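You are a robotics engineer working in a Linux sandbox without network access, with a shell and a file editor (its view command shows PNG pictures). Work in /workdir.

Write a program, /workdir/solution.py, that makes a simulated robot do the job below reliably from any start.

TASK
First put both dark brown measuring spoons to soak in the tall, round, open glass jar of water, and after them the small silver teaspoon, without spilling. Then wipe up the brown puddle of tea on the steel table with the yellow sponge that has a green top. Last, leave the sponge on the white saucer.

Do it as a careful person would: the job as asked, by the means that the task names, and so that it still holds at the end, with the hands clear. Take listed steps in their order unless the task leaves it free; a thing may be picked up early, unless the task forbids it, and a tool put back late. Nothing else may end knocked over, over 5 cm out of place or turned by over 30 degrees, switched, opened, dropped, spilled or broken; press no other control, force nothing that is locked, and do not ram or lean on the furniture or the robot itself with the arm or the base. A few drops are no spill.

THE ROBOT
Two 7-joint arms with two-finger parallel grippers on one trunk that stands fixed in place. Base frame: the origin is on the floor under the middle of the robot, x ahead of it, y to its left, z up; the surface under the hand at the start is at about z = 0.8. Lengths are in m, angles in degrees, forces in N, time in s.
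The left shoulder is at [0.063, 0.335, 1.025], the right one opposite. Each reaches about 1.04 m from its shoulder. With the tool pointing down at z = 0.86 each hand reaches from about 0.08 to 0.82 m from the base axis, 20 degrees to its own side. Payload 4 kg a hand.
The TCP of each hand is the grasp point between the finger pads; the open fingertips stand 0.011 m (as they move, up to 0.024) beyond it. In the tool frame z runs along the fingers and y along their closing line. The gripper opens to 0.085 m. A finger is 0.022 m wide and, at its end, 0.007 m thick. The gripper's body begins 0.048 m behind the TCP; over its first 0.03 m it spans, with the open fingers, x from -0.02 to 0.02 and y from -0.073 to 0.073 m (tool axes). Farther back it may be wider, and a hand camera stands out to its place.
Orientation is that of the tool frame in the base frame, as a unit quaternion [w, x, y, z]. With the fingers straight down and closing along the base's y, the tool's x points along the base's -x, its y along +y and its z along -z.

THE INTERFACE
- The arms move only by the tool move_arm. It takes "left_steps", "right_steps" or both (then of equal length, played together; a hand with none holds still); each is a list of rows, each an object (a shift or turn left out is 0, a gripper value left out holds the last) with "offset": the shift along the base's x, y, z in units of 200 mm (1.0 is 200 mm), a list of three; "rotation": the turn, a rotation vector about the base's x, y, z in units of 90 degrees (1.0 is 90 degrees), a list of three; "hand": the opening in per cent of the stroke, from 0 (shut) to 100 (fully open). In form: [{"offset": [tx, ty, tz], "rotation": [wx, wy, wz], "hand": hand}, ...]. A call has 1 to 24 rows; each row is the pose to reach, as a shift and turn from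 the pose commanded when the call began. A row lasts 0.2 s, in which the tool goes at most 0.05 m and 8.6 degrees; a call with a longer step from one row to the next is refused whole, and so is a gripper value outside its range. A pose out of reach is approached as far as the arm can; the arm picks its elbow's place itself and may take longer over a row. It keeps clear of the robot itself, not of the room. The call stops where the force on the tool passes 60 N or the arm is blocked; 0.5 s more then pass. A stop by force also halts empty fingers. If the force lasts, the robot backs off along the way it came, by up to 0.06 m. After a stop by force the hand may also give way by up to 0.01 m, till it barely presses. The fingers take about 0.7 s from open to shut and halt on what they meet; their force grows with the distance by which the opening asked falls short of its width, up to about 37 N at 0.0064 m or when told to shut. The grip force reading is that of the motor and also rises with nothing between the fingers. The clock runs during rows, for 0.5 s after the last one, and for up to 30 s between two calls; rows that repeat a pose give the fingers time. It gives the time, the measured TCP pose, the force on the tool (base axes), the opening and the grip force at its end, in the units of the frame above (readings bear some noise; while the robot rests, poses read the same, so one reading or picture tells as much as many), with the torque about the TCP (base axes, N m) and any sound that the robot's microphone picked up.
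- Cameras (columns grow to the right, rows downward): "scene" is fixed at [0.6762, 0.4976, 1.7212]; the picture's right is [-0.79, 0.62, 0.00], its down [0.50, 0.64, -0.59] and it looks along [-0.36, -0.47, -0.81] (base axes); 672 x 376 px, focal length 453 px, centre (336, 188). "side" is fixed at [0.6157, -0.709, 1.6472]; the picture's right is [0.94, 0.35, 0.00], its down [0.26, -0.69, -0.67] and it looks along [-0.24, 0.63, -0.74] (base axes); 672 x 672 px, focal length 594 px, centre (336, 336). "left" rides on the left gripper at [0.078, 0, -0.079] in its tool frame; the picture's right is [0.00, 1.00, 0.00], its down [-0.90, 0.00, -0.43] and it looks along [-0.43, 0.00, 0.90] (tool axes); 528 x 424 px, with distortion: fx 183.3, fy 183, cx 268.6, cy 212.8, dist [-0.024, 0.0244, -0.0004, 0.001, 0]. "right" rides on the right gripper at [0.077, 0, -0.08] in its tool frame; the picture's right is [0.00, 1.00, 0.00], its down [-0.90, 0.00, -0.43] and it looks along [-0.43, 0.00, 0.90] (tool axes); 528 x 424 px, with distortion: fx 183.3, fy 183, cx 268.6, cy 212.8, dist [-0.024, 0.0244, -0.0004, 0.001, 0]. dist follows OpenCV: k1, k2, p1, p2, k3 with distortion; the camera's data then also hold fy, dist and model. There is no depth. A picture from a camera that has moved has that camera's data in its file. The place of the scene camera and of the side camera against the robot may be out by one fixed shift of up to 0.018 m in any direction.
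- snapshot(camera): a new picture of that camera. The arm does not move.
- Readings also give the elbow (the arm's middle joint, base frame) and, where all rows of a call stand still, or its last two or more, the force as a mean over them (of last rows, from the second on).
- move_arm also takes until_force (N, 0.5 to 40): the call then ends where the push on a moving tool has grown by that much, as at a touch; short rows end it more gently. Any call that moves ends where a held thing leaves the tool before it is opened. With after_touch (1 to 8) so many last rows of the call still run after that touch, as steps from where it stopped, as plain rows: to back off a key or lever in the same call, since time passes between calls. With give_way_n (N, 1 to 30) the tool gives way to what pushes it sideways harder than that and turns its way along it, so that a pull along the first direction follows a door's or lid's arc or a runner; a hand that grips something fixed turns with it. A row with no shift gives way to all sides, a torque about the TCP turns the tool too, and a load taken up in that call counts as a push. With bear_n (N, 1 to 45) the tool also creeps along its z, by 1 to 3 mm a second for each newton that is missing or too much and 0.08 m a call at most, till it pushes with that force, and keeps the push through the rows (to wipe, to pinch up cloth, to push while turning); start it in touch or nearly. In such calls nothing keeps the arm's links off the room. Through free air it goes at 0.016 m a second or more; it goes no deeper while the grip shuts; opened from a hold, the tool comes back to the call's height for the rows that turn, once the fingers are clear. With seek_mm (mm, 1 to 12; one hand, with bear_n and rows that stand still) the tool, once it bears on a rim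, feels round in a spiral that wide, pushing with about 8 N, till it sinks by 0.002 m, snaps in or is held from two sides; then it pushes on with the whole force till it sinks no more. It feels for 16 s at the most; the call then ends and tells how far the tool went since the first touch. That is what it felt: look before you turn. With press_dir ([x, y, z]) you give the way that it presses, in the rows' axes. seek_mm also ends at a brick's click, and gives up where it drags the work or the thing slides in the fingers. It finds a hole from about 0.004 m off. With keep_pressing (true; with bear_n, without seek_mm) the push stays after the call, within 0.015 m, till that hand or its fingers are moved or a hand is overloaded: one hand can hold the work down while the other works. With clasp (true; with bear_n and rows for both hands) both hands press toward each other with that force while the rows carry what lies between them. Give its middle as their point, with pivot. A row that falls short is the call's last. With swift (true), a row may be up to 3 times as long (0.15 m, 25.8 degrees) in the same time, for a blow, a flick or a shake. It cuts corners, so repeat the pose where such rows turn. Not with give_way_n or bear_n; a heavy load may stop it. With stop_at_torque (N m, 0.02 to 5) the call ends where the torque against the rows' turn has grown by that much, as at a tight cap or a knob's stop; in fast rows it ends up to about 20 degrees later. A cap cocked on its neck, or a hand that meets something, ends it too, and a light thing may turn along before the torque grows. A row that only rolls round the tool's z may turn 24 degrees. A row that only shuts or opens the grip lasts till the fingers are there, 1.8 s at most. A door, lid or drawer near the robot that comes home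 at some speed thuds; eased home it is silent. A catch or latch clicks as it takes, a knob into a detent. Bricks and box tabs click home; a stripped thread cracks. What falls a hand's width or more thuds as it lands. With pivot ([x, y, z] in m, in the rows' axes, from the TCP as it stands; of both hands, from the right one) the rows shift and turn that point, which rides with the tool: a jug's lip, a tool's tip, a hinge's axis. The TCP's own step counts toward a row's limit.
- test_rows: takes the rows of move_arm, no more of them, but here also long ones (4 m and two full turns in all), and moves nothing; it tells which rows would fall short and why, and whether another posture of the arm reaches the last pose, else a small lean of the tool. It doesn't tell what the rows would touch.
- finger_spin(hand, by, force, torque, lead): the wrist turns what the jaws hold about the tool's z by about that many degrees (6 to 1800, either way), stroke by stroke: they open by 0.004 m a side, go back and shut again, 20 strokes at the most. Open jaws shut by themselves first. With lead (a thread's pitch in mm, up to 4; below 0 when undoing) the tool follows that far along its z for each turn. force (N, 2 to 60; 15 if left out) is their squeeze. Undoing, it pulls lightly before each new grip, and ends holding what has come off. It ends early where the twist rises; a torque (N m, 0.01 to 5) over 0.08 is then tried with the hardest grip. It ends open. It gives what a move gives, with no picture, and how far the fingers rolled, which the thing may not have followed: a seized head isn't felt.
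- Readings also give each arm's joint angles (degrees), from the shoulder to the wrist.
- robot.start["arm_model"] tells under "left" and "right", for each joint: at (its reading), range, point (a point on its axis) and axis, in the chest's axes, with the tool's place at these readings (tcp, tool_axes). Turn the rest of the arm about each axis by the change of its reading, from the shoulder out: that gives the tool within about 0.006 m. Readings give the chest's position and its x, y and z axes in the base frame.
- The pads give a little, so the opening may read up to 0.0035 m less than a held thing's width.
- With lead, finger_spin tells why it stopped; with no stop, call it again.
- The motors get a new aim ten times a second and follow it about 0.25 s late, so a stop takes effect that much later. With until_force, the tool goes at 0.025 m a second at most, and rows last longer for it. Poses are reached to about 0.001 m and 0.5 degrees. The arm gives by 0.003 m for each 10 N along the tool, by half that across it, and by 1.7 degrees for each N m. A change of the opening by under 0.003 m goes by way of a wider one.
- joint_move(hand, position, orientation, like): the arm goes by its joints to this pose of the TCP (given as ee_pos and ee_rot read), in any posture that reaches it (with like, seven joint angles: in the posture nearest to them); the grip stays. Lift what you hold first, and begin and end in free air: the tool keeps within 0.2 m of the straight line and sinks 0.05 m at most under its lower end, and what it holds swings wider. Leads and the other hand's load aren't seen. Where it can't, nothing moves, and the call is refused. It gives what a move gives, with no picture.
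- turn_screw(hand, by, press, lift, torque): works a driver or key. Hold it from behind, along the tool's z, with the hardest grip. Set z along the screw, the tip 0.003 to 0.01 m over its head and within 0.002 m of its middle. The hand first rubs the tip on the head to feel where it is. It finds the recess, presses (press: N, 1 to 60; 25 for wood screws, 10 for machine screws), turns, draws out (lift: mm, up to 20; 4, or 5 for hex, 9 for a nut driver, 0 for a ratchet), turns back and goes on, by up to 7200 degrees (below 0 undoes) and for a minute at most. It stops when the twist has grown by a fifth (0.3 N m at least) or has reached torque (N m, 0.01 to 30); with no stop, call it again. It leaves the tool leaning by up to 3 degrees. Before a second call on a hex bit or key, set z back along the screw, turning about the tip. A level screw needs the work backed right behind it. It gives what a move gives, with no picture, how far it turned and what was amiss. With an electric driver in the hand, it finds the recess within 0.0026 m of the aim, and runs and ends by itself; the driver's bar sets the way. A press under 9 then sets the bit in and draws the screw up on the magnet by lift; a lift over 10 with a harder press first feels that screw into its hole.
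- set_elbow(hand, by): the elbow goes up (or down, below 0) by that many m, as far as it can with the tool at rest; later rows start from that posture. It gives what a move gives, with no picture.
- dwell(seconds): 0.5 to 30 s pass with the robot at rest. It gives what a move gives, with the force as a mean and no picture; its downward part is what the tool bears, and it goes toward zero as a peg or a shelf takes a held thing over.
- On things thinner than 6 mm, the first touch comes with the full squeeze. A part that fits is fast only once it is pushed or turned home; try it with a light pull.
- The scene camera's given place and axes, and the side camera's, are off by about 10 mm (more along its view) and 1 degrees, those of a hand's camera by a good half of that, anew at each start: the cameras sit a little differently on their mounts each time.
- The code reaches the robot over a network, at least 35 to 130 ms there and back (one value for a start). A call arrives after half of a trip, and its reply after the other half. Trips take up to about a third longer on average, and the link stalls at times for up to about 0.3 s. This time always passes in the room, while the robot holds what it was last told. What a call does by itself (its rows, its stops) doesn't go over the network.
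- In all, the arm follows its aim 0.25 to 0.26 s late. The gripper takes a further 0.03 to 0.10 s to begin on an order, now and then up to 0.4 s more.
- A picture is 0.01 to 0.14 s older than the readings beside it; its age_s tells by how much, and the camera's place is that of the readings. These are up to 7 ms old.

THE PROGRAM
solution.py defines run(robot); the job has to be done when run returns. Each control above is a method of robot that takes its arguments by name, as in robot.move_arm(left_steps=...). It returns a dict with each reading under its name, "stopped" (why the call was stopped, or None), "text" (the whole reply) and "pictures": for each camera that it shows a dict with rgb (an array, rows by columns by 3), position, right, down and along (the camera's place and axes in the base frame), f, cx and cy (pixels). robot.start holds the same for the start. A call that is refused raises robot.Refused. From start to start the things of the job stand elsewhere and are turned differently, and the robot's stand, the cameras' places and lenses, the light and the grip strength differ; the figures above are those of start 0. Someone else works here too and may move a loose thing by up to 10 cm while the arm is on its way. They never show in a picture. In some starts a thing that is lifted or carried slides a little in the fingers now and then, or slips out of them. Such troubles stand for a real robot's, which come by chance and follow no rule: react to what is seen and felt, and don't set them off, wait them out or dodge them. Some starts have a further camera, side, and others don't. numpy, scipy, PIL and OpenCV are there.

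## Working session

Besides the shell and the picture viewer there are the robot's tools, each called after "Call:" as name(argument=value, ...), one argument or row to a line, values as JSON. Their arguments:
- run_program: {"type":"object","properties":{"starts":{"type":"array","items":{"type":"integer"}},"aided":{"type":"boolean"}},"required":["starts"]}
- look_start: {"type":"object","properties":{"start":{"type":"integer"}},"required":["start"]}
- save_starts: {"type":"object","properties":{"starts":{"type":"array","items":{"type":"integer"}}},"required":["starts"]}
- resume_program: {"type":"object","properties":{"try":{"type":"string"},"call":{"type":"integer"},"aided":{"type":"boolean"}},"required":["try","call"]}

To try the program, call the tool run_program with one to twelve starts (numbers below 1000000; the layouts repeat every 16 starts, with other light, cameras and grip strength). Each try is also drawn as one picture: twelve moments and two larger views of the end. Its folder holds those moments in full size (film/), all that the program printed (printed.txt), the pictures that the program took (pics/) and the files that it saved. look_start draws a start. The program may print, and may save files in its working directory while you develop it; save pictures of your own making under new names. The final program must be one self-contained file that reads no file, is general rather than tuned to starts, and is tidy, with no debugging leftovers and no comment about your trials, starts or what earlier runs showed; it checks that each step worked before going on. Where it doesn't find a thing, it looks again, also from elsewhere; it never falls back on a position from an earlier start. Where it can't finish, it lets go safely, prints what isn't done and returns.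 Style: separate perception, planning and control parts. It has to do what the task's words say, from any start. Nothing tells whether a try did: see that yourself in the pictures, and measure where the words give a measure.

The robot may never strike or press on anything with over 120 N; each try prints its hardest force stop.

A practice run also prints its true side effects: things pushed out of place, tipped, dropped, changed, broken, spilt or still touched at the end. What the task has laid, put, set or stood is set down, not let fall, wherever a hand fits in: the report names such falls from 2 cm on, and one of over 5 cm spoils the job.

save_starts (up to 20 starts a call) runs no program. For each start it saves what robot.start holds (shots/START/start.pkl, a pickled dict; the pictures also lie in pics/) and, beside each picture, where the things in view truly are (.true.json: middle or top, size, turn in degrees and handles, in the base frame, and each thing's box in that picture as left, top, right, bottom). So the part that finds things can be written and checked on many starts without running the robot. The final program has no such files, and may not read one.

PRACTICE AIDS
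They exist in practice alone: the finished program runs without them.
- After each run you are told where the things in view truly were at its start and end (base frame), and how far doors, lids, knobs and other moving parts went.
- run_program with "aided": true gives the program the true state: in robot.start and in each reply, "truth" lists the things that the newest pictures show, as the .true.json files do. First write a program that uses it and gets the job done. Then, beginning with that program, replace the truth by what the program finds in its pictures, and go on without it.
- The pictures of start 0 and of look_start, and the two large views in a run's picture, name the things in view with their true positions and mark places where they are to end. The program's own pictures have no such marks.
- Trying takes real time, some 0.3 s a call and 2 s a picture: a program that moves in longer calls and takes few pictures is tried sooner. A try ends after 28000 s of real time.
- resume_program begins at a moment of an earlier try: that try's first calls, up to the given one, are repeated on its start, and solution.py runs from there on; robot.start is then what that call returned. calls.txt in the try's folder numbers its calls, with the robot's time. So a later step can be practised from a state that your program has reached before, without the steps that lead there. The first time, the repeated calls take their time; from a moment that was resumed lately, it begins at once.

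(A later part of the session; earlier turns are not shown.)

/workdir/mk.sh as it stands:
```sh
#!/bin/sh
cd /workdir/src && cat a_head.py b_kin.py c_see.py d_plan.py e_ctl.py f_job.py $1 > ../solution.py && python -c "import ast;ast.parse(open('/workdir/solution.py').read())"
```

```bash
cd /workdir; cat src/d_plan.py
```

```text
# ======================================================================================
# Planning
# ======================================================================================

CLUTTER_HEIGHT, BACK_CLUTTER_HEIGHT = 0.105, 0.28
HIGH_CRUISE, LOW_CRUISE = TABLE_Z + 0.23, TABLE_Z + 0.08
SAFELY_OVER_TABLE_X = 0.44
FINGER_WIDTH = 0.022
TOP_GRASP_RATING = 3
SPONGE_SQUEEZE = 0.047


def fingertip_z(opening):
    """How far the fingertips stand beyond the TCP."""
    return float(np.interp(opening, [0, 0.02, 0.03, 0.05, 0.07, 0.085], [0.024, 0.0237, 0.0232, 0.021, 0.0165, 0.011]))


def cross_section(x_low, x_high, y_half, z, spacing=0.012):
    """Points round a rectangular cross-section of the hand."""
    xs = np.linspace(x_low, x_high, 2 + int((x_high - x_low) / spacing))
    ys = np.linspace(-y_half, y_half, 2 + int(2 * y_half / spacing))
    return [(x, y, z) for x in xs for y in ys if x in (x_low, x_high) or abs(y) == y_half]


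def hand_points(opening):
    """Points on the skin of the hand and the wrist, in the tool frame."""
    tip, half = fingertip_z(opening), opening / 2
    points = []
    for back in np.linspace(0, 0.0375, 7):
        points += cross_section(-0.011, 0.011, half + 0.0075, tip - back, 0.03)
    for back, depth, width in ((0.042, 0.0135, half + 0.02), (0.046, 0.0135, half + 0.028), (0.051, 0.0135, half + 0.031),
                               (0.056, 0.019, half + 0.035), (0.066, 0.019, 0.044 + 0.4 * opening),
                               (0.077, 0.019, 0.054 + 0.3 * opening), (0.088, 0.02, 0.063 + 0.2 * opening)):
        points += cross_section(-depth, depth, width, tip - back)
    points += cross_section(-0.02, 0.02, 0.07, -0.075) + cross_section(-0.038, 0.038, 0.04, -0.075, 0.02)
    for z in (-0.087, -0.105, -0.125):
        points += cross_section(-0.057, 0.102, 0.025, z, 0.02) + cross_section(-0.03, 0.03, 0.045, z, 0.02)
    for z in (-0.14, -0.175):
        points += cross_section(-0.04, 0.083, 0.05, z, 0.025)
    for z in np.arange(-0.2, -0.37, -0.04):
        points += [(*(0.047 * heading(angle)), z) for angle in range(0, 360, 45)]
    return np.array(points)


def block_distance(sideways, above):
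    """Distance from an upright block, given those from its side and from its top."""
    return np.hypot(np.maximum(sideways, 0), np.maximum(above, 0)) + np.minimum(np.maximum(sideways, above), 0)


class Space:
    """The room that one hand may move in. load has points on what it holds; handled things are no obstacles."""

    def __init__(self, scene, side, other_arm, load, handled):
        self.scene, self.side, self.other_arm, self.load, self.handled = scene, side, other_arm, load, handled
        self.blocks = [block[1:] for block in scene.blocks() if all(block[0] is not thing for thing in handled)]
        self.blocks += [(np.zeros(2), np.zeros(2), 0.04, 2.0)]
        self.blocks += [(shoulder(s)[:2], shoulder(s)[:2], 0.06, 1.1) for s in MIRROR]
        ground = np.array(scene.open_ground + [np.array([x, y]) for x in (-0.3, 0.2) for y in (-0.45, 0.45)])
        self.ground_edges, self.back_x = ConvexHull(ground).equations, ground[:, 0].max()

    def handling(self, thing):
        return Space(self.scene, self.side, self.other_arm, self.load, (*self.handled, thing))

    def gaps_to_things(self, points):
        gaps = [block_distance(segment_distance(points[..., :2], a, b) - radius, points[..., 2] - top).min()
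                for a, b, radius, top in self.blocks]
        return gaps + [segment_distance(points, a, b).min() - 0.1 for a, b in itertools.pairwise(self.other_arm)]

    def gap_to_things(self, points):
        return min(self.gaps_to_things(points))

    def gap_to_clutter(self, points):
        inside = -(points[..., :2] @ self.ground_edges[:, :2].T + self.ground_edges[:, 2]).max(-1)
        height = points[..., 2] - TABLE_Z
        return min(block_distance(inside, height - CLUTTER_HEIGHT).min(),
                   block_distance(self.back_x + 0.05 - points[..., 0], height - BACK_CLUTTER_HEIGHT).min())

    def gaps(self, poses, body):
        """The least gap to each thing, to the clutter and to the table."""
        points = placed(poses, body)
        return np.array([*self.gaps_to_things(points), self.gap_to_clutter(points), points[..., 2].min() - TABLE_Z])

    def overhang(self, poses):
        """How far a held thing gets toward the table's front edge, where it would be lost if it slipped."""
        return 0 if self.load is None else max(SAFELY_OVER_TABLE_X - placed(poses, self.load.mean(0)[None])[..., 0].min(), 0)

    def route(self, start, goal, body, cruise):
        """Waypoints from start to goal that keep clear and within the joints' ranges, or None."""
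        if joint_margin(self.side, goal) < -2:
            return None
        most_overhang = self.overhang([start, goal]) + 0.02
        least_margin = min(0.0, joint_margin(self.side, start) - 2, joint_margin(self.side, goal) - 2)
        least_gaps = np.minimum(0.025, np.minimum(self.gaps(start, body), self.gaps(goal, body)) - 0.003)

        def free(*waypoints):
            path = sample_path(waypoints)
            return (joint_margin(self.side, path) >= least_margin and self.overhang(path) <= most_overhang
                    and all((self.gaps(poses, body) >= least_gaps).all() for poses in (path[::4], path)))

        plain = (waypoints for waypoints in plain_routes(start, goal, cruise) if free(start, *waypoints))
        return next(plain, None) or winding_route(start, goal, free)


def plain_routes(start, goal, cruise):
    """Straight there, or up, across and down: first at the cruising height, then at others."""
    if distance(start, goal) < 0.15 or min(start[2], goal[2]) >= cruise:
        yield [goal]
    heights = [TABLE_Z + height for height in (0.08, 0.14, 0.23, 0.28, 0.33)]
    for height in sorted(heights, key=lambda height: abs(height - cruise) + (height < cruise)):
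        up, over = at_height(start, max(height, start[2])), at_height(goal, max(height, goal[2]))
        for first in (shifted(up, *(0.3 * (goal - start)[:2])), up):
            yield [first, over, goal]
            for shift, yaw, tilt in ((0.4, 1, 0), (0.4, 0.5, 0), (0.4, 0.5, 1), (0.4, 0, 1), (1, 1, 0)):
                yield [first, first + (over - first) * [shift, shift, tilt, yaw, tilt, tilt], over, goal]


def winding_route(start, goal, free):
    """Grows a tree of free moves from each end till the two meet; None if they don't."""
    def apart(a, b):
        return path_lengths([a, b], 0.1, 40)[-1]

    def nearest(tree, pose):
        return min(tree, key=lambda branch: apart(branch[-1], pose))

    random, trees = np.random.default_rng(0), ([[start]], [[goal]])
    for grown, spread in zip(itertools.cycle((0, 1)), np.linspace(0.12, 0.4, 900)):
        aim = start + (goal - start) * random.random(6) + random.normal(size=6) * [spread, spread, spread / 2, 30, 12, 0]
        branch = nearest(trees[grown], aim)
        branch = [*branch, branch[-1] + (aim - branch[-1]) / max(apart(branch[-1], aim), 1)]
        if free(*branch[-2:]):
            trees[grown].append(branch)
            other = nearest(trees[1 - grown], branch[-1])
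            if free(branch[-1], other[-1]):
                return straightened(other + branch[::-1] if grown else branch + other[::-1], free)
    return None


def straightened(poses, free):
    """The waypoints after the first pose, without those that can be cut off."""
    last = next(i for i in range(len(poses) - 1, 0, -1) if i == 1 or free(poses[0], poses[i]))
    return [poses[last]] + (straightened(poses[last:], free) if last < len(poses) - 1 else [])


def all_yaws(side):
    return -MIRROR[side] * np.arange(-30, 391, 15)


def yaw_turns(side, yaw):
    """The unwrapped values of a yaw that this arm's wrist may take."""
    first = yaw % 360 - 360 * (side == "right")
    return [value for value in (first - 360, first, first + 360) if -90 < -MIRROR[side] * value < 450]


def way_to_look(space, start, body, cruise, targets, spots, liked_yaw=None, lowest=-0.55):
    """The way to a pose with the camera at one of the spots (best first) and the targets in clear view.

    lowest tells how far toward the fingers the view is free, as a slope against the tool's z.
    """
    yaws, pitches = np.meshgrid(all_yaws(space.side), [0, -12, 12, -25, 25, -38, 38, 50])
    poses = np.zeros((yaws.size, 6))
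    poses[:, 3], poses[:, 4] = yaws.ravel(), pitches.ravel()
    axes = tool_axes(poses)
    turning = np.abs(poses[:, 3] - (start[3] if liked_yaw is None else liked_yaw)) / 90 + np.abs(poses[:, 4]) / 30
    options = []
    for rank, spot in enumerate(spots):
        x, y, z = np.moveaxis((np.asarray(targets) - spot) @ axes, -1, 0)
        in_view = ((x < 0.36 * z) & (x > lowest * z) & (np.abs(y) < 0.9 * z)).all(1)
        poses[:, :3] = spot - axes @ CAMERA_IN_TOOL
        margins = joint_margins(space.side, poses)
        costs = rank / 2 + turning + np.maximum(15 - margins, 0) / 8
        options += [(costs[i], poses[i].copy()) for i in np.flatnonzero(in_view & (margins > 2))]
    options.sort(key=lambda option: option[0])
    free = (pose for _, pose in options if space.gaps(pose, body).min() > 0.025)
    return next(filter(None, (space.route(start, pose, body, cruise) for pose in itertools.islice(free, 5))), None)


def spots_over(middle, heights, direction):
    return [np.array([*(middle[:2] + shift * heading(direction)), TABLE_Z + height])
            for shifts in ((0, 0.03, -0.03, 0.07, -0.07), (-0.11, -0.15)) for height in heights for shift in shifts]


def spots_beside_jar(jar, dip_yaw):
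    """Places from which the right camera sees the water past the left hand."""
    sides = bearing(shoulder("right")[:2] - jar) + np.array([40, 15, 65, -10, -35, 85])
    sides = sorted(sides, key=lambda side: -min(abs(wrap(side - dip_yaw - 180)), 70))
    return [np.array([*(jar + reach * heading(side)), z])
            for side in sides for reach, z in ((0.2, 1.2), (0.26, 1.22), (0.33, 1.25))]


@dataclass
class Grasp:
    """The pose at which the fingers shut, and their opening on the way down."""
    pose: np.ndarray
    opening: float

    def above(self, height):
        return shifted(self.pose, dz=height)


def rate_grasp(space, grasp):
    """Up to TOP_GRASP_RATING; None if the hand can't get down there."""
    descent = np.array([grasp.above(height) for height in (0.06, 0.03, 0.0)])
    margin = joint_margin(space.side, descent)
    if margin < -2:
        return None
    points = placed(descent, hand_points(grasp.opening))
    to_things, to_clutter = space.gap_to_things(points), space.gap_to_clutter(points)
    if to_things < 0.003:
        return None
    return min(margin, 10) / 10 + min(to_things, 0.02) / 0.01 + min(to_clutter, 0) / 0.015


def best_grasp(space, options, usable=lambda grasp: True):
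    """The best usable one of (grasp, penalty) pairs, or None."""
    best, best_rating = None, -np.inf
    for grasp, penalty in sorted(options, key=lambda option: option[1]):
        if TOP_GRASP_RATING - penalty <= best_rating:
            break
        rating = rate_grasp(space, grasp)
        if rating is not None and rating - penalty > best_rating and usable(grasp):
            best, best_rating = grasp, rating - penalty
    return best


def both_ways(*sizes):
    return [0] + [sign * size for size in sizes for sign in (-1, 1)]


def tip_lift(pitch, roll, opening):
    """How far the middle between the fingertips lies above their lowest corner."""
    return np.abs(np.sin(np.radians([pitch, roll]))) @ [FINGER_WIDTH / 2, opening / 2 + 0.0075]


def spoon_grasp(space, spoon):
    """Fingers on both edges of the handle, their tips on the table, the bowl under the camera.

    Where the hand doesn't fit upright and in line with the handle, it comes skewed or slanted.
    """
    along, options = spoon.kind.grip_at, []
    for skew, pitch, roll in itertools.product(both_ways(12, 24, 40), both_ways(10, 20), both_ways(8, 16)):
        opening = spoon.kind.width(along) + 0.017 + FINGER_WIDTH * abs(np.tan(np.radians(skew)))
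        tips = spoon.point(along, tip_lift(pitch, roll, opening))
        penalty = abs(skew) / 12 + abs(pitch) / 5 + abs(roll) / 3
        options += [(Grasp(pose_placing([0, 0, fingertip_z(opening)], tips, yaw, pitch, roll), opening), penalty)
                    for yaw in yaw_turns(space.side, spoon.angle + 180 + skew)]

    def room_to_turn(grasp):
        turned = Hold.taken(spoon, grasp.pose).points()
        return abs(wrap(grasp.pose[3] - 180 - spoon.angle)) < 1 or space.gap_to_things(placed(grasp.pose, turned)) > 0

    return best_grasp(space, options, room_to_turn)


@dataclass
class Dip:
    """A spoon is lowered straight down to the release pose, where its bowl is over spot (from the jar's axis)."""
    release: np.ndarray
    spot: np.ndarray
    bowl_z: float

    def with_bowl_at(self, z):
        return shifted(self.release, dz=z - self.bowl_z)

    @property
    def over(self):
        return self.with_bowl_at(HANDLES_TOP_Z + 0.035)


def release_opening(hold):
    return hold.kind.width(hold.kind.grip_at) + 0.01


def dip_options(hold, hand):
    """Release poses at yaw 0 for a jar at the origin, as low as the hand fits, each with a rating."""
    steps = np.arange(-0.03, 0.031, 0.005)
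    floor = JAR_FLOOR_Z + hold.kind.bowl_length / 2 - 0.002
    poses = np.array([pose_placing(hold.bowl, [x, y, floor], 0, hold.angle - lean, roll)
                      for x, y, lean, roll in itertools.product(steps, steps, (8, 14, 20), (-8, 0, 8))
                      if np.hypot(x, y) <= 0.03])
    points = placed(poses, hand)
    from_rim = np.maximum(np.abs(distance(points, (0, 0)) - (JAR_RADIUS + JAR_INNER_RADIUS) / 2) - 0.0015, 0)
    needed = JAR_RIM_Z + np.sqrt(np.maximum(0.006**2 - from_rim**2, 0)) - points[..., 2]
    lifts = np.where(from_rim < 0.006, needed, 0).max(1).clip(0)
    poses[:, 2] += lifts
    spoon = placed(poses, hold.points())
    from_wall = JAR_INNER_RADIUS - np.where(spoon[..., 2] < JAR_RIM_Z + 0.005, distance(spoon, (0, 0)), 0).max(1)
    lean = hold.angle - poses[:, 4]
    ratings = 700 * np.minimum(from_wall, 0.007) - 200 * lifts + lean / 8 - np.abs(poses[:, 5]) / 16
    fit = (from_wall > 0.003) & (lifts + floor < JAR_RIM_Z - 0.015)
    return poses[fit], ratings[fit]


def clearance_from(standing):
    """A function that gives, for sets of points that come straight down, the least gap to the spoons in the jar."""
    low, step, gaps = np.array([-0.1, -0.1, TABLE_Z]), 0.002, np.ones((101, 101, 116), np.float32)
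    for centre, radius in zip(*standing_spheres(standing)):
        x, y, z = (np.float32(cells * step + offset) for cells, offset in zip(np.indices(gaps.shape, sparse=True), low - centre))
        gaps = np.minimum(gaps, np.sqrt(x * x + y * y + np.maximum(z, 0) ** 2) - np.float32(radius))

    def least_gap(points):
        cells = np.moveaxis(np.round((points - low) / step).astype(int), -1, 0)
        return gaps.ravel()[np.ravel_multi_index(cells, gaps.shape, mode="clip")].min(-1)

    return least_gap


def plan_dip(space, hold, liked_yaw=None, blocked=()):
    """The dip that keeps best clear of the jar, of the spoons in it and of the spots found blocked; or None."""
    jar, body = space.scene.jar, hand_points(release_opening(hold))
    poses, ratings = dip_options(hold, body)
    if not len(poses):
        return None
    spoon, hand = placed(poses, hold.points()), placed(poses, body[body[:, 2] > -0.09])
    bowls = placed(poses, hold.bowl[None])[:, 0]
    sunk = spoon - np.outer(np.maximum(bowls[:, 2] - JAR_FLOOR_Z - 0.04, 0), [0, 0, 1])[:, None]
    gap = clearance_from(space.scene.standing)
    liked_yaw, pull = (280, 1 / 60) if liked_yaw is None else (liked_yaw, 1 / 12)
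    rated = []
    for yaw in np.arange(180, 381, 10):
        about = turn(2, yaw)
        turned = np.column_stack([poses[:, :3] @ about.T + [*jar, 0], poses[:, 3] + yaw, poses[:, 4:]])
        raised = turned + np.outer(HANDLES_TOP_Z + 0.035 - bowls[:, 2], np.eye(6)[2])
        margins = np.minimum(joint_margins(space.side, turned), joint_margins(space.side, raised))
        if margins.max() < 1:
            continue
        spots = (bowls @ about.T)[:, :2]
        total = (ratings + np.minimum(margins, 15) / 4 - pull * abs(yaw - liked_yaw)
                 + 800 * np.minimum(gap(spoon @ about.T), 0.005) + 400 * np.minimum(gap(sunk @ about.T), 0.005)
                 + 1500 * np.minimum(gap(hand @ about.T), 0.006)
                 - sum(600 * np.maximum(0.025 - distance(spots, spot), 0) for spot in blocked))
        best = np.argmax(np.where(margins >= 1, total, -np.inf))
        dip = Dip(turned[best], spots[best], bowls[best, 2])
        points = placed(dip.release, body)
        if joint_margin(space.side, sample_path([dip.over, dip.release])) > 0 and space.gap_to_things(points) > 0.01:
            rated.append((total[best] + 500 * min(space.gap_to_clutter(points) - 0.01, 0), dip))
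    return best_of(rated)


def sponge_pose(middle, yaw, pitch, roll=0, bottom_z=TABLE_Z):
    """The fingertips end a little above the sponge's underside."""
    tips = [*middle, bottom_z + 0.007 + 0.7 * tip_lift(pitch, roll, SPONGE_SQUEEZE)]
    return pose_placing([0, 0, fingertip_z(SPONGE_SQUEEZE)], tips, yaw, pitch, roll)


def sponge_grasp(space, sponge, tea):
    """Across the sponge's width, at a slant that also lets it get at the tea and onto the saucer."""
    @functools.cache
    def suits(pitch):
        return ((tea is None or wiping_strokes(space, tea, 0, pitch) is not None)
                and (space.scene.saucer is None or saucer_grasp(space.handling(space.scene.saucer), 0, pitch) is not None))

    bottom_z = SAUCER_BED_Z + 0.005 if sponge.raised else TABLE_Z
    options = [(Grasp(sponge_pose(sponge.middle, yaw, pitch, roll, bottom_z), FULL_OPENING),
                abs(skew) / 12 + abs(pitch) / 6 + abs(roll) / 4)
               for flip, skew, pitch, roll in itertools.product((0, 180), both_ways(18), both_ways(12, 24), both_ways(8, 16))
               for yaw in yaw_turns(space.side, sponge.angle + flip + skew)]
    return best_grasp(space, options, lambda grasp: suits(grasp.pose[4]))


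def sponge_points():
    """The outline of the held sponge, in the tool frame."""
    return np.array(cross_section(-SPONGE_LENGTH / 2, SPONGE_LENGTH / 2, SPONGE_WIDTH / 2, 0.026, 0.02))


def wiping_strokes(space, tea, start_yaw, pitch):
    """Corners of a path that takes the sponge, broadside on, over all of the tea and back; None if there is no room."""
    body = np.vstack([hand_points(SPONGE_WIDTH), sponge_points()])
    rated = []
    for yaw, overshoot in itertools.product(all_yaws(space.side), (0.02, 0.005, -0.012, -0.027)):
        along, across = tea @ heading(yaw), tea @ heading(yaw + 90)
        inset = 0.03 if overshoot > 0 else 0.043
        low, high = along.min() + inset, along.max() - inset
        lanes = np.linspace(low, high, 2 + int((high - low) / 0.055)) if high > low else [(low + high) / 2]
        reach = max(np.ptp(across) / 2 + overshoot, 0.012)
        ends = (across.min() + across.max()) / 2 + np.array([-reach, reach])
        corners = np.array([sponge_pose(lane * heading(yaw) + end * heading(yaw + 90), yaw, pitch)
                            for i, lane in enumerate(lanes) for end in ends[::(-1) ** i]])
        path = sample_path([shifted(corners[0], dz=0.05), *corners])
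        margin = joint_margin(space.side, path)
        if margin > 0:
            points = placed(path, body)
            gap = min(space.gap_to_things(points), 0.025 + 0.3 * space.gap_to_clutter(points))
            rating = 400 * min(gap, 0.025) + min(margin, 15) / 5 - abs(yaw - start_yaw) / 120 + 60 * overshoot
            if gap > 0.007:
                rated.append((rating, np.vstack([corners, corners[-2::-1]])))
    return best_of(rated)


def saucer_grasp(space, start_yaw, pitch):
    """The pose at which the held sponge lies in the middle of the saucer."""
    return best_grasp(space, [(Grasp(sponge_pose(space.scene.saucer, yaw, pitch, 0, SAUCER_BED_Z), FULL_OPENING),
                               abs(yaw - start_yaw) / 180) for yaw in all_yaws(space.side)])
```

```bash
cd /workdir; cat src/e_ctl.py src/f_job.py
```

```text
# ======================================================================================
# Control
# ======================================================================================

class Setback(Exception):
    """A step did not work out; the table has to be looked at again."""


@dataclass
class Load:
    """What a hand holds: points on it in the tool frame, the grasp that took it, and where the hand last had it."""
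    points: np.ndarray
    grasp: Grasp
    last_pose: np.ndarray


class Arm:
    """Moves one arm through poses and keeps its latest readings."""

    MAX_ROWS = 20

    def __init__(self, robot, side):
        self.robot, self.side = robot, side
        self.reply = robot.start
        self.mount = stated_mount(robot.start["pictures"][side], self.pose)
        self.load = None

    def view(self):
        return View(self.robot.snapshot(camera=self.side)["pictures"][self.side], self.pose, self.mount)

    def reading(self, name):
        return self.reply[f"{self.side}_{name}"]

    @property
    def opening(self):
        return self.reading("opening")

    @property
    def pose(self):
        """The measured pose."""
        w, x, y, z = self.reading("ee_rot")
        turned = Rotation.from_quat([x, y, z, w]) * Rotation.from_euler("y", 180, degrees=True)
        yaw, roll, pitch = turned.as_euler("ZXY", degrees=True)
        pose = np.array([*self.reading("ee_pos"), yaw, -pitch, roll])
        swing = bearing(pose[:3] - WRIST_TO_TCP * tool_axes(pose)[:, 2] - shoulder(self.side))
        rough = rough_yaw(self.side, MIRROR[self.side] * swing, self.reading("joint angles")[6])
        pose[3] = rough + wrap(yaw - rough)
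        return pose

    @property
    def line(self):
        """Shoulder, elbow, wrist and TCP."""
        pose = self.pose
        return np.array([shoulder(self.side), self.reading("elbow"), pose[:3] - WRIST_TO_TCP * tool_axes(pose)[:, 2], pose[:3]])

    @property
    def body(self):
        """Points on the hand and on what it holds, in the tool frame."""
        return np.vstack([hand_points(self.opening), *([self.load.points] if self.load else [])])

    def is_at(self, pose, tolerance, turn_tolerance):
        turned = Rotation.from_matrix(tool_axes(pose) @ tool_axes(self.pose).T).magnitude()
        return np.linalg.norm(pose[:3] - self.pose[:3]) < tolerance and np.degrees(turned) < turn_tolerance

    def play(self, poses, opening=None, **options):
        """One call of move_arm. Returns why it did not get to the last pose, or None."""
        offsets = (poses[:, :3] - self.pose[:3]) / 0.2
        turns = Rotation.from_matrix(tool_axes(poses) @ tool_axes(self.pose).T).as_rotvec(degrees=True) / 90
        rows = [{"offset": offset.tolist(), "rotation": rotation.tolist()} for offset, rotation in zip(offsets, turns)]
        if opening is not None:
            rows[0]["hand"] = stroke_percent(opening)
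        try:
            self.reply = self.robot.move_arm(**{f"{self.side}_steps": rows}, **options)
        except self.robot.Refused as refusal:
            return str(refusal)
        stopped = self.reply["stopped"]
        if self.load:
            self.load.last_pose = self.pose
            if self.opening < 0.002 or "left the tool" in (stopped or ""):
                self.load, stopped = None, "what it held slipped out"
        if not stopped and not self.is_at(poses[-1], 0.02 if "bear_n" in options else 0.007, 3.0):
            stopped = "the arm fell short"
        return stopped

    def follow(self, waypoints, step=None, turn_step=7.5, opening=None, **options):
        """Goes through the waypoints, easing in and out. Returns why it did not arrive, or None."""
        waypoints = np.vstack([self.pose, waypoints])
        lengths = path_lengths(waypoints, step or (0.03 if self.load else 0.04), turn_step)
        if lengths[-1] < 0.07 and opening is None:
            return None
        calls = int(np.ceil(lengths[-1] / (self.MAX_ROWS - 2)))
        for begin, end in itertools.pairwise(np.linspace(0, lengths[-1], calls + 1)):
            rows = np.arange(int(np.ceil(end - begin)) + 2)
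            speed = np.minimum(np.minimum(rows + 1, rows[::-1] + 1) / 3, 1)
            poses = poses_along(waypoints, lengths, begin + (end - begin) * np.cumsum(speed) / speed.sum())
            if stopped := self.play(poses, opening, **options):
                return stopped
            opening = None
        return None

    def move(self, waypoints, **options):
        if stopped := self.follow(waypoints, **options):
            raise Setback(f"the {self.side} arm did not arrive: {stopped}")

    def touch(self, waypoints, step, force=2.5):
        """Creeps through the waypoints; True if it met something on the way."""
        stopped = self.follow(waypoints, step=step, turn_step=2.0, until_force=force)
        if stopped and "as much as was asked" not in stopped:
            raise Setback(f"the {self.side} arm did not arrive: {stopped}")
        return bool(stopped)

    def rise(self, height):
        self.move(shifted(self.pose, dz=height), step=0.015)

    def trim(self, goal):
        """Takes out what the arm is off by, at the end of a move."""
        if not self.is_at(goal, 0.0015, 1.0):
            self.move(goal, step=0.01)

    def straighten(self):
        """The elbow creeps round from move to move, but the plans count on it being up. Needs free air."""
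        if abs(self.reading("joint angles")[2]) > 30:
            with contextlib.suppress(self.robot.Refused):
                self.reply = self.robot.joint_move(
                    hand=self.side, position=list(self.reading("ee_pos")), orientation=list(self.reading("ee_rot")),
                    like=np.nan_to_num(joint_angles(self.side, self.pose)[0]).tolist())

    def set_opening(self, opening):
        self.reply = self.robot.move_arm(**{f"{self.side}_steps": [{"hand": stroke_percent(opening)}]})

    def let_go(self, opening):
        self.load = None
        self.set_opening(opening)


def stroke_percent(opening):
    return float(np.clip(100 * opening / FULL_OPENING, 0, 100))



# ======================================================================================
# The job
# ======================================================================================

SPOONS_TO_SOAK = {MEASURING_SPOON: 2, TEASPOON: 1}
WIPING_FORCE = 6.0
ABOVE_SPONGE = -0.28

# Poses (x, y, z, yaw, pitch) from which the hand cameras see the table; the sets are used in turn.
SURVEYS = (
    {"right": ((0.45, -0.22, 1.12, -60, 0), (0.58, -0.10, 1.10, -180, -10), (0.40, -0.36, 1.10, -180, 0)),
     "left": ((0.45, 0.25, 1.12, 60, 0), (0.60, 0.22, 1.10, 180, -10), (0.36, 0.12, 1.10, 180, 0),
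              (0.38, 0.42, 1.10, 180, 0))},
    {"right": ((0.55, -0.36, 1.11, -150, 0), (0.56, -0.02, 1.11, -220, 0), (0.34, -0.12, 1.10, -150, 0)),
     "left": ((0.56, 0.42, 1.11, 150, 0), (0.58, 0.08, 1.11, 220, 0), (0.44, 0.18, 1.10, 270, 0),
              (0.32, 0.28, 1.10, 150, 0))},
)


def needed(thing, trouble):
    if thing is None:
        raise Setback(trouble)
    return thing


class Job:
    """The left hand does the spoons and the right hand the sponge. Each step can be run again after a setback."""

    def __init__(self, robot):
        self.robot = robot
        self.left, self.right = self.arms = Arm(robot, "left"), Arm(robot, "right")
        self.scene = Scene()
        self.soaking = {kind.name: 0 for kind in SPOONS_TO_SOAK}
        self.last_load = {}
        self.surveys = itertools.cycle(SURVEYS)
        self.sidesteps = (0.012 * np.append(heading(angle), 0) for angle in itertools.count(0, 137))

    # ---- Getting about ----

    def space(self, arm, *handled):
        other = self.right if arm is self.left else self.left
        return Space(self.scene, arm.side, other.line, arm.load and arm.load.points, handled)

    def cruise(self, arm):
        return LOW_CRUISE if arm is self.right and arm.load else HIGH_CRUISE

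    def go(self, arm, way, opening=None):
        arm.move(needed(way, f"the {arm.side} hand has no free way"), opening=opening)
        if not arm.load and arm.pose[2] > HANDLES_TOP_Z + 0.07:
            arm.straighten()

    def travel(self, arm, goal, *handled, opening=None):
        self.go(arm, self.space(arm, *handled).route(arm.pose, goal, arm.body, self.cruise(arm)), opening)

    def park(self, arm):
        outward = -MIRROR[arm.side]
        goal = np.array([0.45, 0.42 * outward, 1.13, outward * np.clip(outward * arm.pose[3], 60, 270), 0, 0])
        if not arm.is_at(goal, 0.06, 15):
            self.travel(arm, goal)

    def go_to_look(self, arm, targets, spots, liked_yaw=None, opening=None):
        self.go(arm, way_to_look(self.space(arm), arm.pose, arm.body, self.cruise(arm), targets, spots, liked_yaw,
                                 lowest=-0.15 if arm.load else -0.55), opening)

    def look(self, arm, targets, spots, **options):
        """A view of the targets from near the first good spot, never twice from the very same place."""
        self.go_to_look(arm, targets, spots + next(self.sidesteps), **options)
        return arm.view().down_to(ABOVE_SPONGE) if arm.load else arm.view()

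    def look_down_on(self, arm, middle, radius, heights=(0.24, 0.3), **options):
        outward = bearing(middle - shoulder(arm.side)[:2])
        return self.look(arm, ring(middle, radius, TABLE_Z), spots_over(middle, heights, outward), **options)

    def look_from_both_sides(self, arm, targets, heights, **options):
        """Two views, from a little to the left and to the right of the targets."""
        middle = targets[:, :2].mean(0)
        outward = bearing(middle - shoulder(arm.side)[:2])
        return [self.look(arm, targets, spots_over(middle + aside * heading(outward + 90), heights, outward), **options)
                for aside in (0.045, -0.045)]

    # ---- Finding the things ----

    def sweep(self):
        """Views of the whole table, for each arm."""
        views = {arm: [] for arm in self.arms}
        survey = next(self.surveys)
        for arm in (self.right, self.left):
            for pose in np.pad(survey[arm.side], ((0, 0), (0, 1))):
                with contextlib.suppress(Setback):
                    self.go(arm, self.space(arm).route(arm.pose, pose, hand_points(FULL_OPENING), HIGH_CRUISE), FULL_OPENING)
                    views[arm].append(arm.view())
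            self.park(arm)
        return views

    def get_bearings(self):
        """The first look at the table, which also calibrates the hand cameras."""
        first = {arm: View(self.robot.start["pictures"][arm.side], arm.pose, arm.mount) for arm in self.arms}
        calibrations = {arm: Calibration([first[arm], *views]) for arm, views in self.sweep().items()}

        def all_views():
            return [view.with_mount(camera.mount) for camera in calibrations.values() for view in camera.views]

        landmarks = find_landmarks(all_views())
        for arm, camera in calibrations.items():
            camera.refine(landmarks)
            arm.mount = camera.mount
        self.find_things(all_views())

    def find_things(self, views):
        scene = self.scene
        if (jar := find_jar(views, TABLE_GRID, scene.jar)) is not None:
            scene.jar = jar
        if (saucer := find_saucer(views, TABLE_GRID)) is not None:
            scene.saucer = saucer
        scene.sponge = find_sponge(views, TABLE_GRID, scene.saucer) or scene.sponge
        scene.spoons = []
        for kind, count in SPOONS_TO_SOAK.items():
            if count > self.soaking[kind.name]:
                scene.spoons += find_spoons(views, kind, TABLE_GRID, count - self.soaking[kind.name], scene)
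        if scene.puddle is None:
            scene.puddle = find_puddle(views, scene.sponge)
        scene.note_open_ground()

    def look_into_jar(self):
        """Two views from over the jar, which tell where it is and how the measuring spoons stand in it."""
        scene, jar = self.scene, needed(self.scene.jar, "the jar is not found")
        targets = np.vstack([ring(jar, JAR_RADIUS, TABLE_Z), [[*jar, JAR_RIM_Z]]])
        views = self.look_from_both_sides(self.left, targets, (0.37, 0.41), liked_yaw=180)
        scene.jar = needed(find_jar(views, grid_round(jar, 0.17), jar), "the jar is not where it was")
        scene.standing = find_standing(views, scene.jar)
        return views

    # ---- The spoons ----

    def soak_spoons(self):
        """Sees to it that all spoons soak in the jar, one kind after the other."""
        needed(self.scene.jar, "the jar is not found")
        if self.last_load:
            self.look_into_jar()
        for kind, count in SPOONS_TO_SOAK.items():
            while self.soaking[kind.name] < count:
                if spoon := self.look_at_spoon(kind):
                    self.dip_spoon(self.pick_spoon(kind, spoon))
                elif not self.fell_into_jar(kind):
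                    raise Setback(f"no {kind.name} is found")
                self.soaking[kind.name] += 1
                self.check_spoons_soak()

    def fell_into_jar(self, kind):
        """For a spoon that is not found on the table. Silver hardly shows in the jar, so its last place has to tell."""
        if kind.name not in self.last_load:
            return False
        if kind.dark:
            return len(self.scene.standing) > self.soaking[kind.name]
        pose = self.last_load[kind.name].last_pose
        return distance(pose, self.scene.jar) < 0.1 and pose[2] > JAR_RIM_Z - 0.03

    def check_spoons_soak(self):
        """Each spoon that was put in has to be seen in the jar, or else nowhere round it."""
        scene = self.scene
        self.park(self.right)
        views = self.look_into_jar()
        for kind in SPOONS_TO_SOAK:
            if self.soaking[kind.name] > (len(scene.standing) if kind.dark else 0):
                known = scene.lying(kind)
                seen = find_spoons(views, kind, grid_round(scene.jar, 0.24), len(known) + 1, scene)
                if any(all(distance(spoon.middle, other.middle) > 0.02 for other in known) for spoon in seen):
                    self.soaking[kind.name] -= 1
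                    raise Setback(f"a {kind.name} did not stay in the jar")

    def look_at_spoon(self, kind):
        """The leftmost spoon of this kind as it lies now, seen from close by; None if there is none."""
        scene = self.scene
        spoon = best_of((spoon.middle[1], spoon) for spoon in scene.lying(kind))
        if spoon is None:
            return None
        view = self.look(self.left, [spoon.point(0), spoon.point(kind.length)],
                         spots_over(spoon.middle, (0.24, 0.3), spoon.angle), liked_yaw=(spoon.angle + 180) % 360)
        seen = find_spoons([view], kind, grid_round(spoon.middle, 0.22), len(scene.lying(kind)), scene)
        scene.update_spoons(seen)
        return best_of((-distance(other.middle, spoon.middle), other) for other in seen)

    def pick_spoon(self, kind, spoon):
        arm, name = self.left, kind.name
        for _ in range(3):
            grasp = needed(spoon_grasp(self.space(arm, spoon), spoon), f"the hand can't get at the {name}")
            if self.straddle(spoon, grasp):
                return self.pinch(spoon, grasp)
            arm.rise(0.05)
            spoon = needed(self.look_at_spoon(kind), f"the {name} is not where it was")
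        raise Setback(f"the fingers don't get round the {name}")

    def straddle(self, spoon, grasp):
        """Brings the fingertips down to the table; True if the spoon's handle lies between them."""
        arm = self.left
        self.travel(arm, grasp.above(0.04), spoon, opening=grasp.opening)
        arm.trim(grasp.above(0.04))
        if arm.touch(grasp.above(0.005), 0.005):
            return False
        arm.touch(grasp.above(-0.005), 0.001)
        return (arm.pose[2] < grasp.pose[2] + 0.002
                and still_there(arm.view().down_to(0.28), SPOON_OUTLINES[spoon.kind], spoon.place, 0.004))

    def pinch(self, spoon, grasp):
        arm, kind = self.left, spoon.kind
        arm.move(shifted(arm.pose, dz=0.0008), step=0.002)
        arm.set_opening(0)
        if abs(arm.opening - kind.width(kind.grip_at)) > 0.004:
            arm.set_opening(grasp.opening)
            raise Setback(f"the fingers missed the {kind.name}")
        hold = Hold.taken(spoon, grasp.pose)
        arm.load = self.last_load[kind.name] = Load(hold.points(), grasp, arm.pose)
        self.scene.spoons.remove(spoon)
        arm.rise(0.05)
        return hold

    def jar_has_moved(self):
        jar, view = self.scene.jar, self.right.view()
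        if still_there(view, WATER_OUTLINE, np.append(jar, 0), 0.004):
            return False
        self.scene.jar = needed(find_jar([view], grid_round(jar, 0.17), jar), "the jar is not where it was")
        return distance(jar, self.scene.jar) > 0.005

    def dip_spoon(self, hold):
        """Lowers the spoon into the jar, bowl first and as far as the hand fits, and lets go there.

        The right camera watches the jar, which the left one can't see meanwhile.
        """
        arm, yaw, blocked = self.left, None, []
        for _ in range(8):
            dip = needed(plan_dip(self.space(arm, self.scene.jar), hold, yaw, blocked), "the spoon has no way into the jar")
            yaw = dip.release[3]
            self.travel(arm, dip.over)
            arm.trim(dip.over)
            self.go_to_look(self.right, ring(self.scene.jar, 0.08, WATER_Z), spots_beside_jar(self.scene.jar, yaw))
            jar_moved = self.jar_has_moved()
            planned, hold = hold, needed(find_hold(arm.view(), hold), "the spoon is not seen in the fingers")
            arm.load.points = hold.points()
            if jar_moved or np.linalg.norm(hold.bowl - planned.bowl) > 0.003:
                continue
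            arm.touch(dip.release, 0.005)
            short = arm.pose[2] - dip.release[2]
            if short > 0.01 and dip.bowl_z + short > WATER_Z - 0.015:
                blocked.append(dip.spot)
            elif not self.jar_has_moved():
                arm.let_go(release_opening(hold))
                return arm.rise(0.08)
            arm.move(dip.over, step=0.015)
        raise Setback("the spoon does not go down into the jar")

    # ---- The sponge ----

    def pick_sponge(self, tea=None):
        arm, scene = self.right, self.scene
        self.park(self.left)
        sponge = needed(scene.sponge, "the sponge is not found")
        for _ in range(3):
            view = self.look_down_on(arm, sponge.middle, 0.055, opening=FULL_OPENING)
            sponge = scene.sponge = needed(find_sponge([view], grid_round(sponge.middle, 0.19), scene.saucer),
                                           "the sponge is not where it was")
            handled = (sponge, scene.saucer) if sponge.raised else (sponge,)
            grasp = needed(sponge_grasp(self.space(arm, *handled), sponge, tea), "the hand can't get at the sponge")
            self.travel(arm, grasp.above(0.045), *handled)
            if (still_there(arm.view().down_to(0.4), SPONGE_OUTLINES[sponge.bottom_z], sponge.place, 0.004)
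                    and not arm.touch(grasp.pose, 0.005)):
                arm.set_opening(SPONGE_SQUEEZE)
                arm.load, scene.sponge = Load(sponge_points(), grasp, arm.pose), None
                arm.rise(0.04)
                return self.check_sponge_held()
            arm.move(grasp.above(0.06), step=0.015)
        raise Setback("the fingers don't get round the sponge")

    def check_sponge_held(self):
        if not sponge_in_fingers(self.right.view()):
            raise Setback("the sponge does not sit well in the fingers")

    def wipe_up(self):
        arm = self.right
        tea = puddle = needed(self.scene.puddle, "the puddle is not found")
        if not arm.load:
            self.pick_sponge(tea)
        for _ in range(4):
            strokes = needed(wiping_strokes(self.space(arm), tea, arm.pose[3], arm.load.grasp.pose[4]),
                             "there is no room to wipe")
            self.travel(arm, shifted(strokes[0], dz=0.035))
            if not arm.touch(shifted(strokes[0], dz=-0.006), 0.003):
                raise Setback("the sponge did not meet the table")
            arm.move(shifted(strokes[1:], dz=arm.pose[2] - strokes[0, 2]), step=0.01, bear_n=WIPING_FORCE)
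            arm.rise(0.05)
            self.check_sponge_held()
            tea = find_tea_left(self.look_from_both_sides(arm, ring(puddle.mean(0), 0.05, TABLE_Z), (0.25, 0.3)), puddle)
            if not len(tea):
                return
        raise Setback("tea is still left on the table")

    def leave_sponge_on_saucer(self):
        arm, scene = self.right, self.scene
        needed(scene.saucer, "the saucer is not found")
        if not arm.load:
            self.pick_sponge()
        for _ in range(3):
            view = self.look_down_on(arm, scene.saucer, 0.06, heights=(0.27, 0.32))
            scene.saucer = needed(find_saucer([view], grid_round(scene.saucer, 0.2)), "the saucer is not where it was")
            grasp = needed(saucer_grasp(self.space(arm, scene.saucer), arm.pose[3], arm.load.grasp.pose[4]),
                           "the hand can't get over the saucer")
            self.travel(arm, grasp.above(0.045), scene.saucer)
            if still_there(arm.view().down_to(ABOVE_SPONGE), SAUCER_OUTLINE, np.append(scene.saucer, 0), 0.006):
                self.set_down(arm, grasp)
                return self.check_sponge_on_saucer()
        raise Setback("the saucer is not under the sponge")

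    def check_sponge_on_saucer(self):
        scene = self.scene
        views, grid = [self.look_down_on(self.right, scene.saucer, SAUCER_RADIUS)], grid_round(scene.saucer, 0.2)
        scene.saucer = needed(find_saucer(views, grid), "the saucer is not where it was")
        scene.sponge = needed(find_sponge(views, grid, scene.saucer), "the sponge is not seen on the saucer")
        if distance(scene.sponge.middle, scene.saucer) > 0.022:
            raise Setback("the sponge is off the saucer's middle")

    # ---- Setting down, and starting over ----

    def set_down(self, arm, grasp):
        """Lowers what the hand holds till it rests, and only then opens."""
        arm.touch(grasp.above(-0.015), 0.003, force=2.0)
        arm.move(shifted(arm.pose, dz=0.0012), step=0.002)
        arm.let_go(grasp.opening)
        arm.rise(0.06)

    def clear_hands(self):
        """Puts back what a hand holds, and takes both hands away from the table."""
        for arm in (self.right, self.left):
            with contextlib.suppress(Setback):
                if arm.pose[2] < HANDLES_TOP_Z + 0.1:
                    arm.rise(0.04)
                if arm.load:
                    self.travel(arm, arm.load.grasp.above(0.05))
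                    self.set_down(arm, arm.load.grasp)
            for _ in range(2):
                with contextlib.suppress(Setback):
                    self.park(arm)

    def persist(self, step, tries):
        """Runs a step; after a setback it looks the table over and runs it again. True once it has worked."""
        for attempt in range(tries):
            try:
                if attempt:
                    self.clear_hands()
                    self.find_things([view for views in self.sweep().values() for view in views])
                step()
                return True
            except Setback as setback:
                print(f"Setback: {setback}.")
        self.clear_hands()
        return False


def run(robot):
    job = Job(robot)
    steps = (("find the things", job.get_bearings, 2),
             ("put all the spoons to soak", job.soak_spoons, 14),
             ("wipe up the tea", job.wipe_up, 7),
             ("leave the sponge on the saucer", job.leave_sponge_on_saucer, 7))
    not_done = [name for name, step, tries in steps if not job.persist(step, tries)]
    job.clear_hands()
    print("Not done: " + "; ".join(not_done) + "." if not_done else "The job is done.")
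```

```bash
cd /workdir; cat src/x_spy.py; cat src/x_grip.py; cat ed.py; cat t6.py; cat t15.py; cat showlog.py
```

```text
import pickle,time,traceback,sys
LOG=[];OUT=open('dbg.txt','w')
np.set_printoptions(precision=4,suppress=True,linewidth=250)
def D(*a): print(*a,file=OUT,flush=True)
def chain():
    f=sys._getframe(2); n=[]
    while f:
        if isinstance(f.f_locals.get('self'),Job) and not f.f_code.co_name.startswith('<'): n.append(f.f_code.co_name)
        f=f.f_back
    return [x for x in n if x not in('go','look','go_to_look','look_down_on','travel','persist')] or ['-']
class Spy:
    def __init__(s,robot):
        s.r=robot; s.start=robot.start; s.Refused=robot.Refused; s.last=robot.start
        for c,p in s.start['pictures'].items(): s.keep(c,'start',p,s.start)
    def keep(s,c,tag,pic,r):
        T=r.get('truth'); T=T['things'] if isinstance(T,dict) else T
        LOG.append(dict(cam=c,tag=tag,pic=pic,truth=T,read={a:v for a,v in s.last.items() if a not in('pictures','text','truth')},
            mount={a.side:a.mount for a in JOB[0].arms} if JOB else None,scene=plain(JOB[0].scene) if JOB else None))
        if T and tag not in('start','sweep'): D('    truth',[(t['name'][:5],t['centre'],t.get('yaw'),t.get('tilt')) for t in T if any(n in t['name'] for n in('spoon','jar','sponge','saucer'))])
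    def __getattr__(s,n):
        def f(**k):
            r=getattr(s.r,n)(**k); tag=chain()[0]
            if n=='snapshot':
                D(f"  pic {len(LOG)} {k['camera']} {tag}"); s.keep(k['camera'],tag,r['pictures'][k['camera']],r)
            else:
                s.last=r; h='left' if 'left_steps' in k or k.get('hand')=='left' else 'right'
                D(f"  {r['time']:6.1f} {tag[:14]:14} {h[0]} {len(k.get(h+'_steps',[])):2} {''.join(x[0].upper() for x in k if 'steps' not in x):1} p{r[h+'_ee_pos']} q{[round(x) for x in r[h+'_joint angles']]} F{r[h+'_force']} w{r[h+'_opening']} g{r[h+'_grasp_force']} {(r['stopped'] or '')[:80]} {r.get('sound','')}")
            return r
        return f
def plain(x):
    if isinstance(x,SpoonKind): return x.name+('' if x.bowl_depth>0 else ' down')
    if isinstance(x,Hold): return dict(kind=plain(x.kind),axes=x.axes,origin=x.origin)
    if hasattr(x,'__dataclass_fields__'): return {k:plain(getattr(x,k)) for k in x.__dataclass_fields__}
    if isinstance(x,(list,tuple)): return [plain(v) for v in x]
    return x
def brief(x):
    if isinstance(x,Spoon): return f'{plain(x.kind)}{x.place}'
    if isinstance(x,Hold): return f'hold bowl{x.bowl} end{x.end} ang {x.angle:.1f}'
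    if isinstance(x,(list,tuple)): return '['+', '.join(brief(v) for v in x)+']'
    if isinstance(x,np.ndarray) and x.size>40: return f'{x.shape} mean {x.mean(0)}'
    if isinstance(x,Outline): return 'outline'
    if isinstance(x,float): return f'{x:.3f}'
    return ' '.join(str(x).split())
def traced(name):
    g=globals()[name]
    def f(*a,**k):
        t=time.process_time(); r=g(*a,**k); D(f'    {name} {brief(r)} ({time.process_time()-t:.1f}s)')
        if name=='find_hold' and LOG: LOG[-1]['hold']=plain(a[1])
        return r
    globals()[name]=f
for _n in [n for n in list(globals()) if n.startswith('find_')]+'locate still_there sponge_in_fingers plan_dip spoon_grasp sponge_grasp saucer_grasp wiping_strokes'.split(): traced(_n)
JOB=[]
_init=Job.__init__
def _j(s,robot): _init(s,robot); JOB[:]=[s]
Job.__init__=_j
_si=Setback.__init__
def _s(s,*a): _si(s,*a); D('SETBACK',*a)
Setback.__init__=_s
_run=run
def run(robot):
    LOG.clear(); JOB.clear(); spy=Spy(robot)
    try: _run(spy)
    except Exception: D(traceback.format_exc()); print('EXC',traceback.format_exc()[-400:])
    print('t',spy.last['time'])
    for e in LOG: e['pic']={**e['pic'],'rgb':cv2.imencode('.png',e['pic']['rgb'])[1]}
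    pickle.dump(LOG,open('log.pkl','wb'))

OUT=open('dbg.txt','w'); np.set_printoptions(precision=4,suppress=True,linewidth=250)
def D(*a): print(*a,file=OUT,flush=True)
def run(robot):
    job=Job(robot); L=job.left
    def things():
        T=robot.snapshot(camera='left')['truth']; T=T['things'] if isinstance(T,dict) else T
        return [t for t in T if t['name']=='measuring spoon']
    T=robot.start['truth']; T=T['things'] if isinstance(T,dict) else T
    t=max((t for t in T if t['name']=='measuring spoon'),key=lambda t:t['centre'][1])
    job.park(job.right)
    L.move(np.array([t['centre'][0]-0.05,t['centre'][1],1.0,180,0,0]))
    res=[]
    for at in (0.013,0.026,0.04,0.07)*3:
        kind=replace(MEASURING_SPOON,grip_at=at)
        t=min(things(),key=lambda x:distance(x['centre'],t['centre']))
        sp=Spoon(kind,np.array(t['centre'][:2])-0.001*heading(t['yaw']),t['yaw'])
        op=max(kind.width(at-0.011),0.009)+0.017
        g=Grasp(pose_placing([0,0,fingertip_z(op)],sp.point(at),180+wrap(t['yaw'])),op)
        try:
            L.move(g.above(0.03),opening=op); L.trim(g.above(0.03)); L.touch(g.above(0.005),0.005); L.touch(g.above(-0.005),0.001)
            L.move(shifted(L.aim,dz=0.0012),step=0.002); L.set_opening(0); z=L.pose[2]; w=L.opening; L.load=Load(np.zeros((1,3)),g)
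            L.rise(0.05); L.move([shifted(L.aim,dx=0.03),L.aim],step=0.005)
            h=min(things(),key=lambda x:distance(x['centre'],t['centre'])); p=L.pose
            D(at,'t',L.reply['time'],'z',z,'w',w,L.opening,'mid in tool',(h['centre']-p[:3])@tool_axes(p),'tilt',h['tilt'])
            L.move(g.above(0.01),step=0.01); L.touch(g.above(0.002),0.002); L.let_go(op); L.rise(0.06); res.append('+')
        except Setback as e:
            D(at,'t',L.reply['time'],'z',z,'w',w,'LOST',e); L.load=None; res.append('-'); L.follow(shifted(L.aim,dz=0.02),opening=0.04)
    print(''.join(res))
def sub(f,a,b):
    f='/workdir/src/'+f; s=open(f).read(); assert s.count(a)==1,(f,a,s.count(a)); open(f,'w').write(s.replace(a,b))
def between(f,a,b,new):
    f='/workdir/src/'+f; s=open(f).read(); assert s.count(a)==1,(f,a,s.count(a)); i=s.index(a); j=s.index(b,i+1) if b else len(s); open(f,'w').write(s[:i]+new+s[j:])
import sys,glob,numpy as np
from showlog import load
np.set_printoptions(precision=3,suppress=True,linewidth=200)
for d in sorted(sum((glob.glob(a) for a in sys.argv[1:]),[])):
    L=load(d); print(d); last=None
    for i,e in enumerate(L):
        T=e.get('truth') or []
        jar=[t for t in T if 'jar' in t['name']]
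        if not jar: continue
        j=np.array(jar[0]['centre'])
        sp=[(t['name'][:4],np.round(np.array(t['centre'])-[*j[:2],0],3).tolist(),t.get('yaw'),t.get('tilt')) for t in T if 'spoon' in t['name'] and np.hypot(*(np.array(t['centre'])-j)[:2])<0.08]
        if sp and sp!=last: print('  ',i,e['tag'][:12],j[:2],sp)
        last=sp
from pv import *
def flat(v,mid):
    l,sh=v.down_to(1.2).from_above(ground_grid(mid-0.11,mid+0.11),TABLE_Z); im=np.clip(np.exp(l)-12,0,255)[...,::-1]
    im=np.clip(im*120/np.median(im),0,255).astype(np.uint8)
    return cv2.resize(im[:88,:88],None,fx=2,fy=2,interpolation=cv2.INTER_CUBIC)
def one(d):
    L=load(d); idx=[i for i,e in enumerate(L) if e['cam']=='right' and e['tag']=='look_from_both_sides']
    mid=L[idx[-1]]['scene']['puddle'].mean(0); b=[i for i,e in enumerate(L) if e['cam']=='right' and e['tag']=='sweep'][1]
    return [flat(lview(L,b),mid),flat(lview(L,idx[-1]),mid)],f'{d[5:].replace("_start"," ")} x{len(idx)//2}'
R=pmap(one,sorted(sum((glob.glob(a) for a in sys.argv[1:]),[])))
cv2.imwrite('v/a.png',montage(sum((r[0] for r in R),[]),8,1.0,[l for r in R for l in (r[1],'')]))
import sys,pickle
from mont import *
def load(d):
    L=pickle.load(open(d+'/log.pkl','rb'))
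    for e in L:
        if e['pic']['rgb'].ndim<3: e['pic']['rgb']=cv2.imdecode(e['pic']['rgb'],1)
    return L
def bgr(e,g=0.7):
    a=e['pic']['rgb'][...,::-1]
    return np.clip(255*(a/255.)**g,0,255).astype(np.uint8)
if __name__=='__main__':
    L=load(sys.argv[1]); idx=[int(x) for x in sys.argv[4:]] or range(len(L))
    cv2.imwrite('v/a.png',montage([bgr(L[i]) for i in idx],int(sys.argv[2]),float(sys.argv[3]),[f"{i} {L[i]['cam']} {L[i]['tag']}" for i in idx]))
```

```bash
cd /workdir; ./mk.sh x_spy.py; wc -l solution.py
```

```text
1825 solution.py
```

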